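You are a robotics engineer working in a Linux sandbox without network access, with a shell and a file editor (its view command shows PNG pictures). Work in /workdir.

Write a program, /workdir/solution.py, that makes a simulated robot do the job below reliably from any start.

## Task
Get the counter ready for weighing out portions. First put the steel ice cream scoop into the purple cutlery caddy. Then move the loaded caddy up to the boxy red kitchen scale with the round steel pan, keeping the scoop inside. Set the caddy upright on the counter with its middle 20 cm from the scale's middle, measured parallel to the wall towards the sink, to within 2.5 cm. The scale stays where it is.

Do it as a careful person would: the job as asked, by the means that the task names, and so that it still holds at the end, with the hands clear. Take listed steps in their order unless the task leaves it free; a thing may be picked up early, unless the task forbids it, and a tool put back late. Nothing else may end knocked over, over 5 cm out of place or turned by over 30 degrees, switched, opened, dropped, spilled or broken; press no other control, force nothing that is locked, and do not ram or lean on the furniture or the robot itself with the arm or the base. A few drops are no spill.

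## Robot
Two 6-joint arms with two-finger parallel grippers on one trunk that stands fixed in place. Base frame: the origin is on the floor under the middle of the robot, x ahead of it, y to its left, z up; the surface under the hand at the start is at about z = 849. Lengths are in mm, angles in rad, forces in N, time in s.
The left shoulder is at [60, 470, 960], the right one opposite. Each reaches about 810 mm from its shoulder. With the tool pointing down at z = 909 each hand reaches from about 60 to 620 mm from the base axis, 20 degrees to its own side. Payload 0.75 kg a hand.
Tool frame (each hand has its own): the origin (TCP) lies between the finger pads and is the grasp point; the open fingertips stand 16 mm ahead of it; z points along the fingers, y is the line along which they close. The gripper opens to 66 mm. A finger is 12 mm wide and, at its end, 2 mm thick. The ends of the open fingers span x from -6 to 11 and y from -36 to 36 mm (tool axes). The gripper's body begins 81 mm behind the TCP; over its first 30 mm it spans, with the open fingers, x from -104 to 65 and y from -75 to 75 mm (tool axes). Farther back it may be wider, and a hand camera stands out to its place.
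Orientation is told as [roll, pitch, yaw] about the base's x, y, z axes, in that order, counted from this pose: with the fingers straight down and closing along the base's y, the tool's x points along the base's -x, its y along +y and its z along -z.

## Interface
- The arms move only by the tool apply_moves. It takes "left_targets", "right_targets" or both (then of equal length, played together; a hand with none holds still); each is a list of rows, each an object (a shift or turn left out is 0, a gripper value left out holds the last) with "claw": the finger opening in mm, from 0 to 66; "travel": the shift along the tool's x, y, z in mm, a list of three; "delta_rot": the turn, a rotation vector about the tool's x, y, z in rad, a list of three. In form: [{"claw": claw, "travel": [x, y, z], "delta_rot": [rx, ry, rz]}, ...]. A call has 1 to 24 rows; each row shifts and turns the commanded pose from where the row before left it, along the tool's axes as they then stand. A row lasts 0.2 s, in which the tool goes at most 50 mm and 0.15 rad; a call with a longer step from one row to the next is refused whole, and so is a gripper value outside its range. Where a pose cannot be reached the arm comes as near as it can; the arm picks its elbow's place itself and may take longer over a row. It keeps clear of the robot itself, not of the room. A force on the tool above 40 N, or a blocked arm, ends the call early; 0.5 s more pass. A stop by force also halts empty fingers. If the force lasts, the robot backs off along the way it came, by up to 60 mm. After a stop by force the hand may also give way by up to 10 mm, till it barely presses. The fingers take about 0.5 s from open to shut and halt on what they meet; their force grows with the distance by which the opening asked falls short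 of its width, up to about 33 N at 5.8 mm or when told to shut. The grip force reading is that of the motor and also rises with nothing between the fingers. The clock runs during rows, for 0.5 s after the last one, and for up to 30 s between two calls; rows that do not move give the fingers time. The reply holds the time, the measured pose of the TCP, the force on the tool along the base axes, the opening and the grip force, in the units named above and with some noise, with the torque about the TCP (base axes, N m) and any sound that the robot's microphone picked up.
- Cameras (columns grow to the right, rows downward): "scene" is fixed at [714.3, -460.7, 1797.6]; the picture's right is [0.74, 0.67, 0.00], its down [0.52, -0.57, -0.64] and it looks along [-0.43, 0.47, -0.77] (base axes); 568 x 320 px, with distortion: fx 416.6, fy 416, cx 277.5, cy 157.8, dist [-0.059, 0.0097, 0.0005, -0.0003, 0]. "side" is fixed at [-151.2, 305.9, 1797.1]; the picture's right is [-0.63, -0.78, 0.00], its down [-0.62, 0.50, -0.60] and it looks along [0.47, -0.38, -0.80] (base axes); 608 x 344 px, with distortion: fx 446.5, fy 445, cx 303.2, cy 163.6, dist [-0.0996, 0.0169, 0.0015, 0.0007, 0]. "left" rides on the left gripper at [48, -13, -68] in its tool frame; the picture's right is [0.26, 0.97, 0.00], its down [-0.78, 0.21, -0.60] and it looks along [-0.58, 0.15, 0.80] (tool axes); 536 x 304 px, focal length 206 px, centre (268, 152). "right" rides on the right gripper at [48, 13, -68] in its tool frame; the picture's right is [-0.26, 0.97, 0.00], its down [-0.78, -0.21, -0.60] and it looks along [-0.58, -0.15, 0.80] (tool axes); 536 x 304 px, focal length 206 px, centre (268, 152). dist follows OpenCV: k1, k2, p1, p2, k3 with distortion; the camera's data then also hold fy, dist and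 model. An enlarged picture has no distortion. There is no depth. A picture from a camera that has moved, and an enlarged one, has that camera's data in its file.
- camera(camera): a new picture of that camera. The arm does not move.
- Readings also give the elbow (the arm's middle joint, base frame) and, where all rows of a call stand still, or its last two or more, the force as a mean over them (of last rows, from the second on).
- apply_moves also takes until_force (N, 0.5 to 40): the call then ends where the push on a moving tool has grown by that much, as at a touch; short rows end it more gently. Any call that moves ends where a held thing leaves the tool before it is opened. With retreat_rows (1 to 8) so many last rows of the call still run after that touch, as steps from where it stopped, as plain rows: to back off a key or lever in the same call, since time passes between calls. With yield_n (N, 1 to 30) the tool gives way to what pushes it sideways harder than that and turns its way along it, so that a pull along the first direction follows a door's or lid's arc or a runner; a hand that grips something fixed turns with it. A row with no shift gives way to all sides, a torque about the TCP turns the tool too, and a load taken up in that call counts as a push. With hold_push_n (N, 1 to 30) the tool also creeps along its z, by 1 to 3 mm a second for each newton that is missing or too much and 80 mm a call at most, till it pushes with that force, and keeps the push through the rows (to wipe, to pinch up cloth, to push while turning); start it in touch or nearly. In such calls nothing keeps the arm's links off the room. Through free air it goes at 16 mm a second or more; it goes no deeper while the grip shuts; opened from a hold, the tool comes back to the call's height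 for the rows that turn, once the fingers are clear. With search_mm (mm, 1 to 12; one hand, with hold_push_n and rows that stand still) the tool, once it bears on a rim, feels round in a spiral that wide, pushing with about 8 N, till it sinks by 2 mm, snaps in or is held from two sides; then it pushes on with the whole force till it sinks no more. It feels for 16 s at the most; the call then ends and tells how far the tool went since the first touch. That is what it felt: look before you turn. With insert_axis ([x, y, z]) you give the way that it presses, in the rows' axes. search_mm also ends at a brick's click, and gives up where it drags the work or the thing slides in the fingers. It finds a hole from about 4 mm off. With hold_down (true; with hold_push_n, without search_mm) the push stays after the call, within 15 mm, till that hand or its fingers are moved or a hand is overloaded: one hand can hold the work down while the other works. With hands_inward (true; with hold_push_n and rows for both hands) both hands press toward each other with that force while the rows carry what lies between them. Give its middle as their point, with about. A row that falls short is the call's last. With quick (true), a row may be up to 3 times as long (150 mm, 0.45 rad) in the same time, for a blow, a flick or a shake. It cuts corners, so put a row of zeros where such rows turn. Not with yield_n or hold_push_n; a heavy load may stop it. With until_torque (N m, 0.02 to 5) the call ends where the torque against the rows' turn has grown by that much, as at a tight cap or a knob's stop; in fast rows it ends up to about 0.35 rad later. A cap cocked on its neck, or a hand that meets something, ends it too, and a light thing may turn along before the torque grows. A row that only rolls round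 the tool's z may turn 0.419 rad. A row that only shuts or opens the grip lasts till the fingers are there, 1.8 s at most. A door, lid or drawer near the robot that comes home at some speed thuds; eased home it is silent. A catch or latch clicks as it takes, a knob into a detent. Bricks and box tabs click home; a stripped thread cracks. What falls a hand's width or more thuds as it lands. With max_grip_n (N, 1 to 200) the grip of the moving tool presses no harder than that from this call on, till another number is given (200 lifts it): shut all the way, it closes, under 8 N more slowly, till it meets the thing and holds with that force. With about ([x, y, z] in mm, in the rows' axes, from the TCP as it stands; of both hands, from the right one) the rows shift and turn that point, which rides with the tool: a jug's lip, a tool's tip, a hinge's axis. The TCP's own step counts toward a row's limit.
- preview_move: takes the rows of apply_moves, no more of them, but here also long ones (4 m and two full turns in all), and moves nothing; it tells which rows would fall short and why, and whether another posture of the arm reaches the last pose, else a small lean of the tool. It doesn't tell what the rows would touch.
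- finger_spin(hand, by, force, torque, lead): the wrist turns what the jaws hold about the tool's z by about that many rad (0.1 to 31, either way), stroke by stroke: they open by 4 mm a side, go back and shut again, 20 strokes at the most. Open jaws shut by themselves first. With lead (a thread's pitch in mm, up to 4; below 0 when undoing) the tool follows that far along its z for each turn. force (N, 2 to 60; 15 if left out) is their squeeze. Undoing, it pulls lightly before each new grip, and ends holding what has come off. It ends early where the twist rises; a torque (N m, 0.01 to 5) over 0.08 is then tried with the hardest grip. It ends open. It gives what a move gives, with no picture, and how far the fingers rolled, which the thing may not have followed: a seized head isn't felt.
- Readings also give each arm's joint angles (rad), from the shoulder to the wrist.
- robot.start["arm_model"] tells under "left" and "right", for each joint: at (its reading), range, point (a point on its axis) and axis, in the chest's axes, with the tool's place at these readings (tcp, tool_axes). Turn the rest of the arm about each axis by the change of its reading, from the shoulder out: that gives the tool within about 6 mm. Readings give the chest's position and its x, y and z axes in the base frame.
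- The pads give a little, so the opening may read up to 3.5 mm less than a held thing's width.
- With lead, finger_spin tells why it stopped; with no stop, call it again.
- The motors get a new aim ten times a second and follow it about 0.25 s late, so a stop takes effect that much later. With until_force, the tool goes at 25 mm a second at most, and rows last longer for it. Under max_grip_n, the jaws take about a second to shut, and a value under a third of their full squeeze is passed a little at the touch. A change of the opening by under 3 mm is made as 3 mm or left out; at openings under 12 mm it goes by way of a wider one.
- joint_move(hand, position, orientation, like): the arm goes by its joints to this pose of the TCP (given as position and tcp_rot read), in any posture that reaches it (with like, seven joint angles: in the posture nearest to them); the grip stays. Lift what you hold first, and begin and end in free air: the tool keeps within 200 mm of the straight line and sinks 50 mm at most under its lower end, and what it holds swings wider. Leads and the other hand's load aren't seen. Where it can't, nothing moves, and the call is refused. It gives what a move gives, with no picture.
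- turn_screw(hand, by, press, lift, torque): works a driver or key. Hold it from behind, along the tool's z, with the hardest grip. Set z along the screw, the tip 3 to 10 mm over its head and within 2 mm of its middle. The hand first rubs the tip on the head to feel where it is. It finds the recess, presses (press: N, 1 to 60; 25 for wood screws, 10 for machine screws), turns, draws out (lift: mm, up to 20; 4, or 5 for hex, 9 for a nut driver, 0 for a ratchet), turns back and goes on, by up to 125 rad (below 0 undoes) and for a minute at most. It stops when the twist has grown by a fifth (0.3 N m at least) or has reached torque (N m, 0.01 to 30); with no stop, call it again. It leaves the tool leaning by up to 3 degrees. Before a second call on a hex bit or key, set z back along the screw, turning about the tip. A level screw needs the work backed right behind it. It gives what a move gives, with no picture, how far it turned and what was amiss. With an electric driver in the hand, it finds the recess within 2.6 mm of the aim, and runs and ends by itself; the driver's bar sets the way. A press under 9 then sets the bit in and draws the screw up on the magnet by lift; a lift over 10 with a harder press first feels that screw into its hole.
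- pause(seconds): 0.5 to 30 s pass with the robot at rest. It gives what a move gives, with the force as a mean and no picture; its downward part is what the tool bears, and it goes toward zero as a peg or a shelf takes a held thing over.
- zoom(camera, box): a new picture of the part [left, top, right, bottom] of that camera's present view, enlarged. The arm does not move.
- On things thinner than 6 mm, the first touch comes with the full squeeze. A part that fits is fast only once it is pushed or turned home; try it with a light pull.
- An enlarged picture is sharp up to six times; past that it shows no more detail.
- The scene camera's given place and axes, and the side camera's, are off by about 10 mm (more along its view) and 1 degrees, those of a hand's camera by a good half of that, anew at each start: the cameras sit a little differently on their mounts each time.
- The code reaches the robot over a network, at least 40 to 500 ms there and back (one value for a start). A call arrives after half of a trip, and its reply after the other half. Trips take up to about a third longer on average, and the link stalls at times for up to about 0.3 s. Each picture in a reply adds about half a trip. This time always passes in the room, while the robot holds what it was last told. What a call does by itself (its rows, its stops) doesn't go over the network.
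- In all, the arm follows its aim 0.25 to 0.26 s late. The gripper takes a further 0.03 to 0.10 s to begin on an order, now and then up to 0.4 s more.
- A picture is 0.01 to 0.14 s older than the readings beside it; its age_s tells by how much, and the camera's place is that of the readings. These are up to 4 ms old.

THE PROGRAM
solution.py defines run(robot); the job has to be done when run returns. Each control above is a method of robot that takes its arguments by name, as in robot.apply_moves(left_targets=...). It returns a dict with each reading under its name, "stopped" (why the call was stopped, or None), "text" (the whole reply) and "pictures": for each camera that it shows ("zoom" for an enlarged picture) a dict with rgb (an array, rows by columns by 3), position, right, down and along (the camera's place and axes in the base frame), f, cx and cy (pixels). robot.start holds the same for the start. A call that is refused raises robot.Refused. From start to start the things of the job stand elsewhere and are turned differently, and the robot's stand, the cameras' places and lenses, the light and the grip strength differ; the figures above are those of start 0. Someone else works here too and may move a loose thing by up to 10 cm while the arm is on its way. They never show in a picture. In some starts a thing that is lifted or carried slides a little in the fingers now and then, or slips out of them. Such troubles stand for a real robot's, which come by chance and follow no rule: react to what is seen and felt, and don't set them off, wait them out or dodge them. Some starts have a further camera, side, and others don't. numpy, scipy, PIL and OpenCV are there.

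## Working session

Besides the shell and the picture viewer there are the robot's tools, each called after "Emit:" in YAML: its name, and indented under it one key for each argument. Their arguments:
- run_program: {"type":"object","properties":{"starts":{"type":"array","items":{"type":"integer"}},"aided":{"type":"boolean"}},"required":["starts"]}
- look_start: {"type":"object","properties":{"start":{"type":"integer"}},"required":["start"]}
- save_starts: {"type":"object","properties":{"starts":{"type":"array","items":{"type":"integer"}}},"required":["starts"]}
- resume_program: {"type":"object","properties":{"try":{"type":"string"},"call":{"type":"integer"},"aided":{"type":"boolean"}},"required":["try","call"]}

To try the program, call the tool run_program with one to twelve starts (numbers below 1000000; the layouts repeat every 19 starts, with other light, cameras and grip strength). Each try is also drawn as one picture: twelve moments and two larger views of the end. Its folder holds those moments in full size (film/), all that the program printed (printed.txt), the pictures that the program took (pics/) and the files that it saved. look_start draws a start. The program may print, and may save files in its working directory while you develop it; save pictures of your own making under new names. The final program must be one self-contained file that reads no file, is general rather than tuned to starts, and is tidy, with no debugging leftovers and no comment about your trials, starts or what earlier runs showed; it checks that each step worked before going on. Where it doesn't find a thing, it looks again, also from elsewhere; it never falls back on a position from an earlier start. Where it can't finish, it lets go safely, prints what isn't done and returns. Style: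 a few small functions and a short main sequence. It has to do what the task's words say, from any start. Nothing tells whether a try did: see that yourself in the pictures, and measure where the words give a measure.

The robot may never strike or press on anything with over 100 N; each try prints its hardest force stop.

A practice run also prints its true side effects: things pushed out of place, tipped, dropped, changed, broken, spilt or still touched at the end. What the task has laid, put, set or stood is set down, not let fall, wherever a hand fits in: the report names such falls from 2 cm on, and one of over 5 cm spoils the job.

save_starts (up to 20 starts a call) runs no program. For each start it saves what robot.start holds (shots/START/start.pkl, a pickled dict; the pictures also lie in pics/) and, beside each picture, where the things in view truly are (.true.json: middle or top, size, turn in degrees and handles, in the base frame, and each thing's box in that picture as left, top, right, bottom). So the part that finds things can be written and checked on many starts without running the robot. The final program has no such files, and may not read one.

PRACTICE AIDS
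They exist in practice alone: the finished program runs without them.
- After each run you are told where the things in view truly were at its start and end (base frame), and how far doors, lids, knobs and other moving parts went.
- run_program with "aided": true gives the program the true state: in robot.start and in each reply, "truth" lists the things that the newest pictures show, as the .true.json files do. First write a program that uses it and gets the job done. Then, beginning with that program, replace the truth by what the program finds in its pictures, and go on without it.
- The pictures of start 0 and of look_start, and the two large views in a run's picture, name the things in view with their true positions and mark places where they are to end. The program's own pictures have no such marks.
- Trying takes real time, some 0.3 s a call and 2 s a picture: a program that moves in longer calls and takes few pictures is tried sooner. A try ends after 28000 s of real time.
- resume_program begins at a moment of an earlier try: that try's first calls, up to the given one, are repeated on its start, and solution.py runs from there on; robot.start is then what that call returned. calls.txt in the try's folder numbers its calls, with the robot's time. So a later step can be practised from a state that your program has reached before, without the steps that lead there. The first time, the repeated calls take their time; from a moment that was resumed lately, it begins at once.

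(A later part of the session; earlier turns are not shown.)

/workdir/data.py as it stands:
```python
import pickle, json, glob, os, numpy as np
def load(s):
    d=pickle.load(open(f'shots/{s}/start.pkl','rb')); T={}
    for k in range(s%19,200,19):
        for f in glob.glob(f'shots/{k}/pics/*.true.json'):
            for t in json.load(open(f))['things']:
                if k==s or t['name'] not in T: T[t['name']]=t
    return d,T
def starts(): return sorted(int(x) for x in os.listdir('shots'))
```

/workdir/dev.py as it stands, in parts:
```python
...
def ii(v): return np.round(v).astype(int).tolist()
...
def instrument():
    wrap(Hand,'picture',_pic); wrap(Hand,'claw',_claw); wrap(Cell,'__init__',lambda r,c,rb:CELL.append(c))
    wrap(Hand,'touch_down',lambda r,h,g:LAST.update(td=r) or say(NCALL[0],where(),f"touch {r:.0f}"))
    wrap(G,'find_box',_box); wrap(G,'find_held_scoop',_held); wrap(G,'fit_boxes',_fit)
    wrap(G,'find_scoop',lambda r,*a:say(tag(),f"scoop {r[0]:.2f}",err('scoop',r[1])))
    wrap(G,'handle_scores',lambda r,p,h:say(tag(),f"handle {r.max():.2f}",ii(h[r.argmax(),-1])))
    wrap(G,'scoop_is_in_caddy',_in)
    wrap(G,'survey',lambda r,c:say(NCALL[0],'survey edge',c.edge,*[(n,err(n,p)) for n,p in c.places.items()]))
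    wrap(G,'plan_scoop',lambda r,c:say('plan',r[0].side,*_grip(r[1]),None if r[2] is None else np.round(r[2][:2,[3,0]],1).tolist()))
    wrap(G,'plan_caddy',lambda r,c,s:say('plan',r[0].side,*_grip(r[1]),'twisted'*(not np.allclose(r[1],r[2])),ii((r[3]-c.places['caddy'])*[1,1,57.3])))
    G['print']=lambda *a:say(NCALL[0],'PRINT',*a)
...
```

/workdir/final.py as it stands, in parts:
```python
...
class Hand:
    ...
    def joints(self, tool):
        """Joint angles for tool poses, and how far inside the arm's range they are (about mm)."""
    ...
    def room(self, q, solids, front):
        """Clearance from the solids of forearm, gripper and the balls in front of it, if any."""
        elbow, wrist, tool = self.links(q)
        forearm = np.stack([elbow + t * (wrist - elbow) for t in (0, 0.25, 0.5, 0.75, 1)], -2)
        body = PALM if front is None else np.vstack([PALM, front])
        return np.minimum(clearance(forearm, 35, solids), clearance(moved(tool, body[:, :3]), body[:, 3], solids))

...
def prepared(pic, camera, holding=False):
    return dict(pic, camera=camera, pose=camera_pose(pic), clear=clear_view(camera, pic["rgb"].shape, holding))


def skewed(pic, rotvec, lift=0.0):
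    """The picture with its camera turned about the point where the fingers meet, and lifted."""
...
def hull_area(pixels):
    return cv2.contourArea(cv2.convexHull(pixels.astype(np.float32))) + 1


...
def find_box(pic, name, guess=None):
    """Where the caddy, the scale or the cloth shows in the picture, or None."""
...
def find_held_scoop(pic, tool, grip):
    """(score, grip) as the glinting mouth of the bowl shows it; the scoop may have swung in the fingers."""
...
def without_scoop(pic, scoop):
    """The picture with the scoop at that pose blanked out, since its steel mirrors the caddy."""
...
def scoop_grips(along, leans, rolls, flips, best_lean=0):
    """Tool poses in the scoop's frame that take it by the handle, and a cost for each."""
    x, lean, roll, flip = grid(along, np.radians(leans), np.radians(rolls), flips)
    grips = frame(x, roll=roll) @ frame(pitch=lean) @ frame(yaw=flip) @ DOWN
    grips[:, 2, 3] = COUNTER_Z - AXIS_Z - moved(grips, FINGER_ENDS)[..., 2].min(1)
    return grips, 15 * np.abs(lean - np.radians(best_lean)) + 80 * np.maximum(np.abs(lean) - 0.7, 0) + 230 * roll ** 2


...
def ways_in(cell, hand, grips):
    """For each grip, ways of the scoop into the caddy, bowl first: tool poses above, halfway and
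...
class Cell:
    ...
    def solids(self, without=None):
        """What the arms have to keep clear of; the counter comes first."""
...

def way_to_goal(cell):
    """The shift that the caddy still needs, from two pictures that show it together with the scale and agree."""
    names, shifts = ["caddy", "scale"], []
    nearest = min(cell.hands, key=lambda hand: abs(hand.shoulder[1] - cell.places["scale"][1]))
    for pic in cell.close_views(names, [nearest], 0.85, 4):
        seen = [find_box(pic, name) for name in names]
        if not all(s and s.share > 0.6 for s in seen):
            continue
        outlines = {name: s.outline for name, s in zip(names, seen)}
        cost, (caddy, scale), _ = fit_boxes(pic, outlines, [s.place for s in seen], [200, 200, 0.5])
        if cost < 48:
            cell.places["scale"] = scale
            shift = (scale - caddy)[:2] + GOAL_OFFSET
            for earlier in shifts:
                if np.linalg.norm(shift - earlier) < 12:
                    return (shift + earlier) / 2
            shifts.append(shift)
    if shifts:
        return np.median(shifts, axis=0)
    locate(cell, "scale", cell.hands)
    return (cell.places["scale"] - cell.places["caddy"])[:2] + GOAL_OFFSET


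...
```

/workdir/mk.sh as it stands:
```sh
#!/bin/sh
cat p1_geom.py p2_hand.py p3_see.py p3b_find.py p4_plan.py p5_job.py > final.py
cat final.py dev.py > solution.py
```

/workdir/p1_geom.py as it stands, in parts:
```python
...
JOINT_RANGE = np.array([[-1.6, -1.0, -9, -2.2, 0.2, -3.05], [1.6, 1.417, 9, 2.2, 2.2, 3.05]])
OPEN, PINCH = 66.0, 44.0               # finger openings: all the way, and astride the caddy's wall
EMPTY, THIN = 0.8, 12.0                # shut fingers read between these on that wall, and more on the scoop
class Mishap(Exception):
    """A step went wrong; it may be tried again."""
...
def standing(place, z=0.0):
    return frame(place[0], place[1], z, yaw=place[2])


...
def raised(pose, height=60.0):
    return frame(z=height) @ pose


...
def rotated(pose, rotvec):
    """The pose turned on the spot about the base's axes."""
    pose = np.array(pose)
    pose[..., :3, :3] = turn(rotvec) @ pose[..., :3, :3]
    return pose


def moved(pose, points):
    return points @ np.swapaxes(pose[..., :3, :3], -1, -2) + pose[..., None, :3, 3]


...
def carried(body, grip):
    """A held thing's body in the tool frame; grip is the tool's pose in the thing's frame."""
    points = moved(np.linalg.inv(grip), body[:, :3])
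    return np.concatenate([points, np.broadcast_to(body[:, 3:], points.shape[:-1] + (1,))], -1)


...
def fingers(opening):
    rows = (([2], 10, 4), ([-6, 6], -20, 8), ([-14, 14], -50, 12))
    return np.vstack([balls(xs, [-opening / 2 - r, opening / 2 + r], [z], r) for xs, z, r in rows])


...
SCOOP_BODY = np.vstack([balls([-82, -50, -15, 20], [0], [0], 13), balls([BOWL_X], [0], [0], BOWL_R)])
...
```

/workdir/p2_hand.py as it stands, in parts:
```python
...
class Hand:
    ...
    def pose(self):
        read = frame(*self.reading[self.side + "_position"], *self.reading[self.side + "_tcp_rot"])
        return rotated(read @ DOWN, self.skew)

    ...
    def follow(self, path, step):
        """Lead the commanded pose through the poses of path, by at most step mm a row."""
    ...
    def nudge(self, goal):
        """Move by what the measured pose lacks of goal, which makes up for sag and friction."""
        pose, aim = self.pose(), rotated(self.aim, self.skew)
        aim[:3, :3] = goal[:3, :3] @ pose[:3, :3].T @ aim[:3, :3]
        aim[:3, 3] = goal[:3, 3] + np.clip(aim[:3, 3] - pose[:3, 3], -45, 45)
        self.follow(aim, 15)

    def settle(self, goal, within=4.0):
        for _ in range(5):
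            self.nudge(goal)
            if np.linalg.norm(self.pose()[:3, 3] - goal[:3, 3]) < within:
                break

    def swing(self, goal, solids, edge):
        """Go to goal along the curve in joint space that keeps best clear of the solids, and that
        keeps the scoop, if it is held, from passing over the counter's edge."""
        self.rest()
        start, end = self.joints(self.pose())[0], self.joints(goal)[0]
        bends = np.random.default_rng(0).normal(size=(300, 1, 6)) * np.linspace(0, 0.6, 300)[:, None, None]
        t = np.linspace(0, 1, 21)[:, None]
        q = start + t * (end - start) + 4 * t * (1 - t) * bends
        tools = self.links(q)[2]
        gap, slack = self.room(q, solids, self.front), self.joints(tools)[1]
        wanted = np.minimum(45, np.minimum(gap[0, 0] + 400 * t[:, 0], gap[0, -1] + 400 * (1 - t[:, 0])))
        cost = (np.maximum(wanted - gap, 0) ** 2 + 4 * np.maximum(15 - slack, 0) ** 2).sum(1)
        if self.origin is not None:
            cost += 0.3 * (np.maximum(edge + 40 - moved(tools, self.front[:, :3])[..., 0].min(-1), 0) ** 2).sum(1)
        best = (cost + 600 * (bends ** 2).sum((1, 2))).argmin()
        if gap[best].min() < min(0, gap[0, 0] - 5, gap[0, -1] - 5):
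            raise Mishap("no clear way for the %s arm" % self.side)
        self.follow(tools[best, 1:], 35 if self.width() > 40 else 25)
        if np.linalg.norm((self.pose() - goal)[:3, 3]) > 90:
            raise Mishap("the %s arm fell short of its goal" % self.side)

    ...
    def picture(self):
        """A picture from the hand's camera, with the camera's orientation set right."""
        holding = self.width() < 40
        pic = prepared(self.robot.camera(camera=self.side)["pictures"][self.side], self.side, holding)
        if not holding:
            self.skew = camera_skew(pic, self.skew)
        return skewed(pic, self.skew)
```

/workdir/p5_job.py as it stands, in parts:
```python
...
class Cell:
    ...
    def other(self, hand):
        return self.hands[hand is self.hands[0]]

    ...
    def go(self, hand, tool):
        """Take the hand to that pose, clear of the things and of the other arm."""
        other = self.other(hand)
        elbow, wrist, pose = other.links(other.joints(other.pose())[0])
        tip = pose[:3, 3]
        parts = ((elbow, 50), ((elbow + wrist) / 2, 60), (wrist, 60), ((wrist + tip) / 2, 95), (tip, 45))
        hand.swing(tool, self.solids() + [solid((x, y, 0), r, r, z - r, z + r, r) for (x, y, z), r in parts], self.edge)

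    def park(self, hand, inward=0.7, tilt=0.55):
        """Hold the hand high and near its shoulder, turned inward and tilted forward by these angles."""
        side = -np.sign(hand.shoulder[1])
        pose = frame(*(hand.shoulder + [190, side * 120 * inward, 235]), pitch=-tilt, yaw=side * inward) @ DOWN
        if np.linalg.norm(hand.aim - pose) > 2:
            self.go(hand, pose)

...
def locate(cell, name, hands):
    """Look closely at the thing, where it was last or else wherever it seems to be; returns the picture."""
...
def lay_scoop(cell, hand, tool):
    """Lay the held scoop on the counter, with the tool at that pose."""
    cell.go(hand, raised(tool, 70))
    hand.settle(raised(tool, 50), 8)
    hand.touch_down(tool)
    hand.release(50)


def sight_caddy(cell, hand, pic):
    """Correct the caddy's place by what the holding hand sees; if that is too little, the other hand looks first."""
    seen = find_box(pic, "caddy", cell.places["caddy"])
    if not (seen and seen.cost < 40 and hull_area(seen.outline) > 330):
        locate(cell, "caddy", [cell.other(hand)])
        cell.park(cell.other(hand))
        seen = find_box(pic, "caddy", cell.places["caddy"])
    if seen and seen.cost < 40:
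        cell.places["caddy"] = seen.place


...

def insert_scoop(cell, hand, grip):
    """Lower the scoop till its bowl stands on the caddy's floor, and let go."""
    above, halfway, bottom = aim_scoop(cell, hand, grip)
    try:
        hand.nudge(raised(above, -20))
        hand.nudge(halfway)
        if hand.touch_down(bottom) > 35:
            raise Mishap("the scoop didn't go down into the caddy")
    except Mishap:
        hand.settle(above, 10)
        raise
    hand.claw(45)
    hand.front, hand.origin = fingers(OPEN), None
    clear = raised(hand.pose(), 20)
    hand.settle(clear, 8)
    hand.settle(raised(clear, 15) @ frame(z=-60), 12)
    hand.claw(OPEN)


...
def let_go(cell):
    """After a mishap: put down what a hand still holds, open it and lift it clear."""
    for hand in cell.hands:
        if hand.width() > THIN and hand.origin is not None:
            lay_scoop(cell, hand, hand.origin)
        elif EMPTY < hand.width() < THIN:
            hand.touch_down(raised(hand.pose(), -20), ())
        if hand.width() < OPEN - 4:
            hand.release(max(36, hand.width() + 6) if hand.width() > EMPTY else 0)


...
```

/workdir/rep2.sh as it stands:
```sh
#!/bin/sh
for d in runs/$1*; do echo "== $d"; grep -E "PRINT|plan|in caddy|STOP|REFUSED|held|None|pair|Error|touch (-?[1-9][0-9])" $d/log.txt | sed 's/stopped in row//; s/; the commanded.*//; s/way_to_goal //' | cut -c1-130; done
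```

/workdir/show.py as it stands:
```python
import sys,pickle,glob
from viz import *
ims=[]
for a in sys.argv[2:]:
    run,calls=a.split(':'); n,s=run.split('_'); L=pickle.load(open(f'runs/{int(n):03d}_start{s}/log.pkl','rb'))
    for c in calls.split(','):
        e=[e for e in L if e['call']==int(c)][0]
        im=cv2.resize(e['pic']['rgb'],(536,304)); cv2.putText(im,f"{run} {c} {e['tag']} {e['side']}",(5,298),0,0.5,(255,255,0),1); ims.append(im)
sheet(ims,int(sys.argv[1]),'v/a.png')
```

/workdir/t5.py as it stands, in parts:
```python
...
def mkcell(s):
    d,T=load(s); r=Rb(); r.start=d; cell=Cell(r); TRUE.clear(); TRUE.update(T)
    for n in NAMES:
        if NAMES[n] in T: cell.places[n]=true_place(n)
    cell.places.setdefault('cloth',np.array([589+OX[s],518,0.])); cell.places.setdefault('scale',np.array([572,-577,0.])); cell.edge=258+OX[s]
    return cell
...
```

```bash
cd /workdir && tail -12 runs/018_start41/log.txt | cut -c1-170; tail -qn2 runs/018*/log.txt | sort | uniq -c; for s in 38 39 44; do echo "== $s"; cat runs/018_start$s/log.txt | grep -E "PRINT|plan|in caddy|STOP|REFUSED|held|None|pair|claw 0|survey" | sed 's/stopped in row//; s/; the commanded.*//; s/way_to_goal //' | cut -c1-150; done
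```

```text
    done = next_step(cell)
  File "solution.py",line 1086,in next_step
    move_caddy(cell,shift)
    ~~~~~~~~~~^^^^^^^^^^^^^
  File "solution.py",line 1060,in move_caddy
    hand.touch_down(standing(end) @ shut,())
    ~~~~~~~~~~~~~~~^^^^^^^^^^^^^^^^^^^^^^^^^^
  File "solution.py",line 1159,in f
    r=g(*a,**k); after(r,*a); return r
                 ~~~~~^^^^^^
TypeError: instrument.<locals>.<lambda>() takes 3 positional arguments but 4 were given

     12 
     12 TypeError: instrument.<locals>.<lambda>() takes 3 positional arguments but 4 were given
== 38
11 survey edge 264.0 ('caddy',('e',[4,-8,0])) ('cloth',('e',[10,0,-1])) ('scale',('e',[-5,1,3]))
plan left [-62,0,6] [0.34,0,-0.94] x [-1,0,0] None
39 STOP  1 (left hand): the force on the tool passed its limit at 40 N (the readings [1.6,-0.6,-2.2] [-0.3,3,-2.6]
39 PRINT Trying again:  1 (left hand): the force on the tool passed its limit at 40 N (the readings are from after the stop)
plan left [-62,0,6] [0.34,0,-0.94] x [-1,0,0] None
67 pick_scoop l claw 0 w25.9 [311,263,866] lag-0 S[375,267,862] y9 t0 C[336,29,915] y0 t0
74 aim_scoop left held 0.46 swing 1 ('bowl-caddy',[-6,-11])
87 aim_scoop left held 0.52 swing 1 ('bowl-caddy',[5,22])
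93 aim_scoop left held 0.52 swing 1 ('bowl-caddy',[2,2])
117 in caddy True [-69,32,1001] ('herr',[-18,2,10],'S[330,41,927] y-18 t56 C[336,31,915] y1 t0')
131 right pair [81,-214] c44 ('true',[84,-215])
plan right [-10,-44,957] [-0,0,-1] x [1,0,0]  [81,-214,-70]
143 move_caddy r claw 0 w2.2 [328,-16,962] lag-20 S[334,27,925] y-18 t49 C[336,22,915] y0 t0
== 39
11 survey edge 262.0 ('caddy',('e',[0,3,1])) ('cloth',('e',[6,-4,0])) ('scale',('e',[-2,5,0]))
plan left [-20,0,3] [0,0,-1] x [-1,0,0] [[512,1],[250.2,0]]
29 PRINT Trying again: the scoop no longer lies where it was seen
plan left [-45,0,4] [-0.26,0,-0.97] x [-1,0,0] [[512,0.8],[188.5,0.6]]
51 pick_scoop l claw 0 w26.3 [548,181,866] lag-4 S[509,173,862] y-169 t1 C[525,-41,915] y0 t0
plan left [-62,0,6] [0.64,0,-0.77] x [-1,0,-1] None
89 pick_scoop l claw 0 w26.3 [463,154,861] lag-2 S[511,186,862] y40 t3 C[525,-41,915] y0 t0
97 aim_scoop left held 0.67 swing 3 ('bowl-caddy',[9,-10])
118 in caddy True [-60,31,990] ('herr',[-7,-6,8],'S[524,-37,924] y-25 t132 C[524,-41,915] y0 t0')
124 right pair [-55,-180] c26 ('true',[-57,-184])
127 right pair [-54,-182] c21 ('true',[-57,-184])
plan right [-66,0,957] [0,0.17,-0.98] x [0,-1,0]  [-55,-181,0]
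137 move_caddy r claw 0 w2.1 [461,-54,961] lag-29 S[524,-35,924] y-23 t132 C[524,-39,915] y2 t0
150 STOP  2 (right hand): the force on the tool passed its limit at 40 N (the reading [0.2,-2.9,1.3] [-0.6,-0.2,0.7]
150 PRINT Trying again:  2 (right hand): the force on the tool passed its limit at 40 N (the readings are from after the stop)
== 44
11 survey edge 314.0 ('caddy',('e',[0,-13,-1])) ('cloth',('e',[8,-2,-1])) ('scale',('e',[-3,-1,2]))
plan right [-62,0,10] [0.64,-0.13,-0.75] x [-1,0,-1] None
plan left [-20,0,6] [-0.5,0,-0.87] x [1,0,0] [[384,0.2],[216.5,1]]
57 pick_scoop l claw 0 w21.4 [429,166,877] lag-2 S[422,167,862] y84 t12 C[552,62,915] y0 t0
plan left [-62,0,6] [0.34,0,-0.94] x [-1,0,0] None
93 pick_scoop l claw 0 w26.5 [362,131,866] lag-2 S[376,196,862] y83 t9 C[552,62,915] y0 t0
103 aim_scoop left held 0.13 swing 27 ('bowl-caddy',[7,-56])
103 PRINT Trying again: the scoop's bowl doesn't show in the hand
130 in caddy False  
plan left [-62,0,6] [0.34,0,-0.94] x [-1,0,0] None
149 pick_scoop l claw 0 w26.1 [358,133,866] lag-2 S[377,196,862] y78 t0 C[552,62,915] y0 t0
156 aim_scoop left held 0.63 swing -3 ('bowl-caddy',[-17,-3])
170 aim_scoop left held 0.52 swing -2 ('bowl-caddy',[-6,-53])
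184 aim_scoop left held 0.41 swing -2 ('bowl-caddy',[-6,-4])
198 aim_scoop left held 0.44 swing -2 ('bowl-caddy',[-3,2])
212 aim_scoop left held 0.43 swing -2 ('bowl-caddy',[-5,1])
226 aim_scoop left held 0.52 swing -1 ('bowl-caddy',[-13,8])
226 PRINT Trying again: the scoop couldn't be brought over the caddy
251 in caddy False  
plan left [-62,0,6] [0.5,0,-0.87] x [-1,0,0] None
270 pick_scoop l claw 0 w26.1 [358,129,865] lag-2 S[378,196,862] y79 t2 C[547,87,915] y-3 t0
278 aim_scoop left held 0.55 swing -1 ('bowl-caddy',[-19,-6])
292 aim_scoop left held 0.44 swing -1 ('bowl-caddy',[5,-13])
305 aim_scoop left held 0.48 swing -1 ('bowl-caddy',[2,3])
319 aim_scoop left held 0.50 swing -1 ('bowl-caddy',[-2,5])
333 aim_scoop left held 0.50 swing 0 ('bowl-caddy',[0,5])
352 in caddy True [-56,32,1003] ('herr',[-11,1,16],'S[540,92,927] y-37 t129 C[546,89,915] y-4 t0')
357 right pair [-73,-219] c23 ('true',[-75,-222])
360 right pair [-75,-219] c26 ('true',[-75,-222])
plan left [-20,-44,967] [0.5,-0,-0.87] x [-1,0,0]  [-55,-164,-70]
372 move_caddy l claw 0 w2.3 [518,51,967] lag-6 S[540,92,927] y-37 t129 C[546,89,915] y-4 t0
```

```bash
cd /workdir && sed -i "s/lambda r,h,g:LAST/lambda r,h,g,*a:LAST/" dev.py && ./mk.sh; sed -n '/^93 pick/,/^270 /p' runs/018_start44/log.txt | grep -v -E "handle|scoop_is_in" | cut -c1-125; echo; sed -n '/^plan/,/^93 /p' runs/018_start38/log.txt | cut -c1-125 | head -32; python show.py 4 18_44:103,156,170,184,198,226,278,292
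```

```text
93 pick_scoop l claw 0 w26.5 [362,131,866] lag-2 S[376,196,862] y83 t9 C[552,62,915] y0 t0
103 aim_scoop left held 0.13 swing 27 ('bowl-caddy',[7,-56])
103 PRINT Trying again: the scoop's bowl doesn't show in the hand
113 lay_scoop touch -1
114 lay_scoop l claw 50 w48.8 [356,132,867] lag-1 S[378,196,862] y79 t1 C[552,62,915] y0 t0
121 look caddy left caddy (('e',[-10,5,1]),'sh0.99 c10')
121 look caddy left caddy (('e',[-10,5,1]),'sh0.99 c10')
130 in caddy False  
133 look scoop left scoop 0.73 ('e',[-2,-4,1])
plan left [-62,0,6] [0.34,0,-0.94] x [-1,0,0] None
138 pick_scoop left scoop 0.57 ('e',[-8,-4,1])
141 pick_scoop l claw 56 w56.2 [359,134,911] lag-22 S[378,196,862] y79 t1 C[552,62,915] y0 t0
148 pick_scoop touch -1
149 pick_scoop l claw 0 w26.1 [358,133,866] lag-2 S[377,196,862] y78 t0 C[552,62,915] y0 t0
156 aim_scoop left held 0.63 swing -3 ('bowl-caddy',[-17,-3])
156 aim_scoop left caddy (('e',[3,5,-1]),'sh0.11 c5')
162 look caddy right caddy (('e',[-3,-9,1]),'sh0.98 c6')
164 look caddy right caddy (('e',[4,-9,0]),'sh0.11 c12')
170 aim_scoop left held 0.52 swing -2 ('bowl-caddy',[-6,-53])
170 aim_scoop left caddy (('e',[26,-51,3]),'sh0.48 c73')
176 look caddy right caddy (('e',[-2,-9,1]),'sh0.98 c6')
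178 look caddy right caddy (('e',[-2,10,2]),'sh0.32 c6')
184 aim_scoop left held 0.41 swing -2 ('bowl-caddy',[-6,-4])
184 aim_scoop left caddy (('e',[-1,18,0]),'sh0.14 c4')
190 look caddy right caddy (('e',[-1,-7,0]),'sh0.99 c9')
192 look caddy right caddy (('e',[0,17,0]),'sh0.14 c5')
198 aim_scoop left held 0.44 swing -2 ('bowl-caddy',[-3,2])
198 aim_scoop left caddy (('e',[-1,19,0]),'sh0.18 c3')
204 look caddy right caddy (('e',[-2,-7,0]),'sh0.99 c8')
206 look caddy right caddy (('e',[-1,19,0]),'sh0.18 c4')
212 aim_scoop left held 0.43 swing -2 ('bowl-caddy',[-5,1])
212 aim_scoop left caddy (('e',[-7,19,0]),'sh0.20 c5')
218 look caddy right caddy (('e',[-2,-7,0]),'sh0.99 c8')
220 look caddy right caddy (('e',[-6,18,0]),'sh0.21 c7')
226 aim_scoop left held 0.52 swing -1 ('bowl-caddy',[-13,8])
226 aim_scoop left caddy (('e',[7,10,0]),'sh0.44 c5')
226 PRINT Trying again: the scoop couldn't be brought over the caddy
234 lay_scoop touch -2
235 lay_scoop l claw 50 w49.1 [357,132,867] lag-2 S[378,196,862] y79 t0 C[547,87,915] y-3 t0
242 look caddy left caddy (('e',[-8,4,0]),'sh0.98 c10')
242 look caddy left caddy (('e',[-8,4,0]),'sh0.98 c10')
251 in caddy False  
254 look scoop left scoop 0.72 ('e',[-12,-6,1])
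plan left [-62,0,6] [0.5,0,-0.87] x [-1,0,0] None
259 pick_scoop left scoop 0.55 ('e',[-11,-12,1])
262 pick_scoop l claw 56 w56.2 [357,130,913] lag-21 S[378,196,862] y79 t0 C[547,87,915] y-3 t0
269 pick_scoop touch -3
270 pick_scoop l claw 0 w26.1 [358,129,865] lag-2 S[378,196,862] y79 t2 C[547,87,915] y-3 t0

plan left [-62,0,6] [0.34,0,-0.94] x [-1,0,0] None
29 pick_scoop left scoop 0.72 ('e',[-5,6,2])
32 pick_scoop l claw 56 w56.0 [309,261,911] lag-2 S[374,267,862] y11 t0 C[336,29,915] y0 t0
38 pick_scoop touch -1
39 STOP stopped in row 1 (left hand): the force on the tool passed its limit at 40 N (the readings [1.6,-0.6,-2.2] [-0.3,3,-2
39 PRINT Trying again: stopped in row 1 (left hand): the force on the tool passed its limit at 40 N (the readings are from af
40 let_go l claw 36 w36.2 [309,263,866] lag0 S[375,267,862] y9 t0 C[336,29,915] y0 t0
48 look caddy right caddy (('e',[-4,-1,1]),'sh0.99 c10')
53 look scoop left scoop 0.73 ('e',[-2,1,1])
plan left [-62,0,6] [0.34,0,-0.94] x [-1,0,0] None
57 pick_scoop left scoop 0.72 ('e',[-7,5,1])
60 pick_scoop l claw 56 w56.0 [312,264,910] lag-2 S[375,267,862] y9 t0 C[336,29,915] y0 t0
66 pick_scoop touch -2
67 pick_scoop l claw 0 w25.9 [311,263,866] lag-0 S[375,267,862] y9 t0 C[336,29,915] y0 t0
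74 aim_scoop left held 0.46 swing 1 ('bowl-caddy',[-6,-11])
74 aim_scoop left caddy (('e',[7,12,-2]),'sh0.14 c8')
80 look caddy right caddy (('e',[-3,1,1]),'sh0.99 c10')
82 look caddy right caddy (('e',[7,12,-1]),'sh0.14 c8')
87 aim_scoop left held 0.52 swing 1 ('bowl-caddy',[5,22])
87 aim_scoop left caddy (('e',[-1,0,-1]),'sh0.47 c11')
93 aim_scoop left held 0.52 swing 1 ('bowl-caddy',[2,2])
plan right [-10,-44,957] [-0,0,-1] x [1,0,0]  [81,-214,-70]
135 move_caddy right caddy (('e',[1,-3,0]),'sh0.56 c11')
136 move_caddy r claw 44 w44.0 [322,-14,1017] lag-7 S[330,41,927] y-18 t56 C[336,31,915] y1 t0
143 move_caddy r claw 0 w2.2 [328,-16,962] lag-20 S[334,27,925] y-18 t49 C[336,22,915] y0 t0
Traceback (most recent call last):
  File "solution.py",line 1197,in run
    try: real_run(Spy(robot))
         ~~~~~~~~^^^^^^^^^^^^
  File "solution.py",line 1095,in run
    done = next_step(cell)
  File "solution.py",line 1086,in next_step
```

View /workdir/v/a.png

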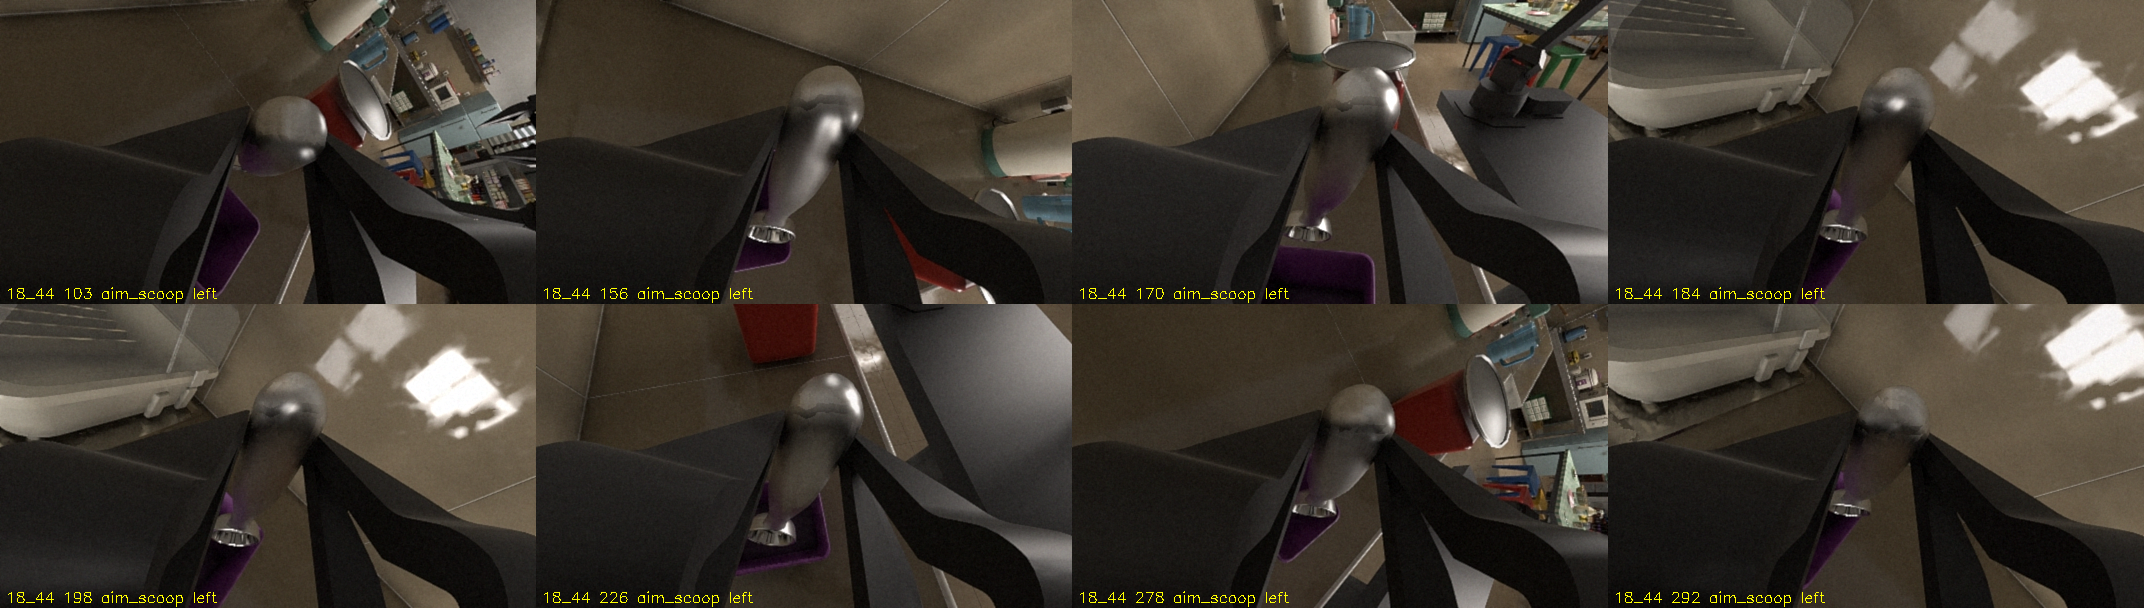

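```bash
cd /workdir && cat > t39.py <<'E'
from t5 import *
import pickle
cell=mkcell(1); h=cell.hands[1]
F=pickle.load(open('runs/018_start39/forces.pkl','rb'))
for q,f,st in F[-17:]:
    q=np.delete(q,2); q[2]+=q[1]
    print(np.round(q,2),f,bool(st))
cell=mkcell(6); cell.places['cloth']=np.array([639,518,0.])
g,c=scoop_grips([-62],[-40,-30,-20],[0],[0])
for h in cell.hands:
    t,m=ways_in(cell,h,g); print(h.side,[(int((r>-np.inf).sum()),np.sort(r)[-4:].round().tolist()) for r in m])
E
python t39.py; tail -18 runs/018_start39/calls.txt | tr '\n' ';' | sed 's/ s apply_moves//g'
```

```text
[ 0.73  0.83  1.44  0.21  1.61 -0.78] [28.8, 24.6, 6.4] False
[ 0.74  0.83  1.45  0.2   1.61 -0.78] [27.4, 23.0, 5.1] False
[ 0.74  0.85  1.34  0.22  1.7  -0.77] [-15.9, -13.5, -10.7] False
[ 0.73  0.85  1.32  0.21  1.71 -0.76] [4.2, 3.6, 4.1] False
[ 0.73  0.88  1.33  0.21  1.72 -0.76] [3.9, 3.8, 4.7] False
[ 0.7   0.7   1.55  0.21  1.56 -0.83] [24.5, 21.5, 3.9] False
[ 0.7   0.66  1.54  0.21  1.55 -0.83] [23.8, 20.2, 3.1] False
[ 0.65  0.5   1.62  0.22  1.45 -0.88] [20.8, 17.3, 5.8] False
[ 0.65  0.5   1.62  0.22  1.45 -0.89] [-2.3, -1.6, -3.3] False
[ 0.65  0.5   1.62  0.21  1.45 -0.89] [-1.2, -1.0, 3.5] False
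[ 0.65  0.5   1.62  0.21  1.44 -0.89] [-9.2, -6.5, 4.7] False
[ 0.65  0.5   1.62  0.21  1.44 -0.89] [-6.4, -5.0, 11.3] False
[ 0.63  0.39  1.68  0.23  1.37 -0.95] [13.6, 15.9, 25.2] False
[ 0.62  0.39  1.68  0.23  1.38 -0.95] [13.7, 17.9, 29.7] False
[ 0.61  0.39  1.68  0.23  1.38 -0.95] [-0.6, -0.2, 0.7] True
[ 0.61  0.39  1.69  0.22  1.37 -0.95] [3.7, 2.1, 5.0] False
[ 0.61  0.39  1.69  0.22  1.37 -0.95] [0.8, 0.4, 1.7] False
left [(21, [24.0, 24.0, 24.0, 27.0]), (30, [22.0, 23.0, 23.0, 24.0]), (34, [21.0, 22.0, 25.0, 25.0])]
right [(3, [-inf, 6.0, 9.0, 12.0]), (4, [-8.0, 1.0, 6.0, 9.0]), (8, [-0.0, 5.0, 8.0, 18.0])]
135 218.5;136 219.6;137 221.0;138 222.2;139 223.1;140 224.1;141 225.5;142 226.6;143 228.0;144 228.9;145 229.9;146 231.0;147 231.9;148 233.3;149 234.3;150 235.1;151 236.9;152 238.7;
```

```bash
cd /workdir && cat > t40.py <<'E'
from t5 import *
import pickle
cell=mkcell(6); h=cell.hands[0]
L=pickle.load(open('runs/018_start44/log.pkl','rb'))
for i,e in enumerate(L):
    if e['tag']!='aim_scoop': continue
    cell.places=dict(e['places']); cell.edge=e['edge']; h.skew=e['skew']; pose=rotated(e['pose'],e['skew'])
    pic=skewed(prepared(e['pic'],'left',True),e['skew']); sc,held=find_held_scoop(pic,pose,e['grip'])
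    (ways,),(merit,)=ways_in(cell,h,held[None]); turning=np.linalg.norm((ways[:,0]-pose)[:,:3,:3],axis=(1,2)); k=turning.argmin()
    q,m=h.joints(ways[k]); r=h.room(q,cell.solids(),fingers(30)-[0,0,0,18])
    print(e['call'],ii(cell.places['caddy']*[1,1,57.3]),'n',(merit>-np.inf).sum(),'near',turning[k].round(2),merit[k].round(),'joint',ii(m),'room',ii(r),'aside',ii((held@np.linalg.inv(e['grip']))[:3,3]),'q',q[0].round(2))
E
python t40.py
```

```text
103 [541, 66, 0] n 19 near 0.65 -inf joint [-41, 4, 41] room [94, 61, 24] aside [-7, 2, 28] q [-0.41  1.05  1.05 -0.76  1.57 -2.92]
156 [542, 67, 1] n 32 near 0.07 25.0 joint [34, 65, 31] room [135, 53, 25] aside [0, -2, -3] q [-0.69  0.65  1.36  0.27  0.83  2.39]
170 [556, 53, 0] n 29 near 0.03 18.0 joint [91, 90, 80] room [59, 29, 18] aside [0, 0, -2] q [-0.41  0.61  1.74 -1.62  1.05 -1.15]
184 [545, 97, -1] n 31 near 0.01 16.0 joint [40, 68, 72] room [98, 41, 16] aside [0, -2, -2] q [-1.03  0.77  1.53  1.37  1.52  1.25]
198 [546, 101, -3] n 31 near 0.02 17.0 joint [48, 76, 80] room [100, 42, 17] aside [0, 0, -2] q [-1.02  0.72  1.56  1.36  1.46  1.24]
212 [546, 103, -3] n 31 near 0.01 18.0 joint [47, 75, 79] room [100, 42, 18] aside [0, 2, -2] q [-1.02  0.73  1.55  1.36  1.47  1.24]
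226 [544, 104, -3] n 30 near 0.02 -inf joint [4, 37, 41] room [88, 49, 26] aside [0, -2, -1] q [-0.41  0.9   1.23 -1.04  1.56 -1.71]
278 [539, 91, -3] n 34 near 0.03 24.0 joint [32, 78, 89] room [97, 62, 24] aside [0, 2, -1] q [-0.42  0.68  1.37 -0.72  1.   -2.84]
292 [552, 88, -3] n 28 near 0.01 20.0 joint [33, 65, 73] room [124, 61, 20] aside [0, -2, -1] q [-1.01  0.74  1.44  1.17  1.44  1.38]
305 [547, 99, -4] n 29 near 0.03 20.0 joint [50, 83, 91] room [126, 62, 20] aside [0, -4, -1] q [-0.99  0.65  1.5   1.16  1.38  1.34]
319 [547, 99, -3] n 30 near 0.01 20.0 joint [47, 81, 89] room [126, 62, 20] aside [0, -4, -1] q [-1.    0.66  1.49  1.16  1.4   1.35]
333 [546, 100, -4] n 30 near 0.02 21.0 joint [44, 78, 86] room [127, 63, 21] aside [0, 0, 0] q [-1.    0.67  1.47  1.15  1.4   1.36]
```

```bash
cd /workdir && cat > ed.py <<'E'
def sub(f,*pairs):
    s=open(f).read()
    for a,b in pairs:
        assert s.count(a)==1,(f,a,s.count(a))
        s=s.replace(a,b)
    open(f,'w').write(s)
def between(f,a,b):
    s=open(f).read(); i=s.index(a); return s[i:s.index(b,i) if b else None]
E
python - <<'E'
from ed import *
sub('p5_job.py',(between('p5_job.py','def sight_caddy','def insert_scoop'),
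'''def sight_caddy(cell, hand, pic, least_area):
    """Correct the caddy's place by what the holding hand sees; if that is too little, the other hand looks first."""
    seen = find_box(pic, "caddy", cell.places["caddy"])
    if not (seen and seen.cost < 40 and hull_area(seen.outline) > least_area):
        hand.nudge(raised(hand.pose(), 25))
        locate(cell, "caddy", [cell.other(hand)])
        cell.park(cell.other(hand))
        seen = find_box(pic, "caddy", cell.places["caddy"])
    if seen and seen.cost < 40:
        cell.places["caddy"] = seen.place


def aim_scoop(cell, hand, grip):
    """Bring the bowl over the middle of the caddy, going by what the hand sees; returns the way in."""
    held, above = grip, hand.pose()
    for looks in range(7):
        (ways,), (merit,) = ways_in(cell, hand, held[None])
        if merit.max() == -np.inf:
            raise Mishap("the scoop can't be put into the caddy with this grip")
        turning = np.linalg.norm((ways[:, 0] - above)[:, :3, :3], axis=(1, 2))
        best = (merit - 60 * looks * turning).argmax()
        above, caddy = ways[best, 0], cell.places["caddy"]
        poses = np.linalg.inv(standing(caddy)) @ np.stack([hand.pose(), above]) @ np.linalg.inv(held)
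        (now,), (wanted,) = moved(poses, SCOOP_BODY[-1:, :3])
        if not looks or turning[best] > 0.3 or np.linalg.norm(now - wanted) > 45:
            hand.nudge(raised(hand.pose(), 25))
            cell.go(hand, raised(above, 20))
        elif np.linalg.norm((now - wanted) * [0.6, 1, 0]) < 6 + looks:
            return ways[best]
        hand.settle(above)
        pic = hand.picture()
        score, held = find_held_scoop(pic, hand.pose(), grip)
        if score < 0.15:
            raise Mishap("the scoop's bowl doesn't show in the hand")
        hand.front = np.vstack([fingers(30), carried(SCOOP_BODY, held)])
        sight_caddy(cell, hand, without_scoop(pic, hand.pose() @ np.linalg.inv(held)), 80 if looks else 330)
        if looks > 1:   # the joints' play makes full corrections overshoot
            cell.places["caddy"][:2] = (cell.places["caddy"][:2] + caddy[:2]) / 2
    raise Mishap("the scoop couldn't be brought over the caddy")


'''),
('''            lay_scoop(cell, hand, hand.origin)
''','''            hand.nudge(raised(hand.pose(), 25))
            lay_scoop(cell, hand, hand.origin)
'''),
("np.linalg.norm(hand.aim - pose) > 2:","np.linalg.norm(hand.aim - raised(pose, SAG)) > 2:"))
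sub('p2_hand.py',("self.follow(tools[best, 1:], 35","self.follow(raised(tools[best, 1:], SAG), 35"))
sub('p1_geom.py',("OPEN, PINCH =","SAG = 10.0                             # about how far the tool hangs below its command\nOPEN, PINCH ="))
E
./mk.sh; python -c "import solution"
```

```text
(no output)
```

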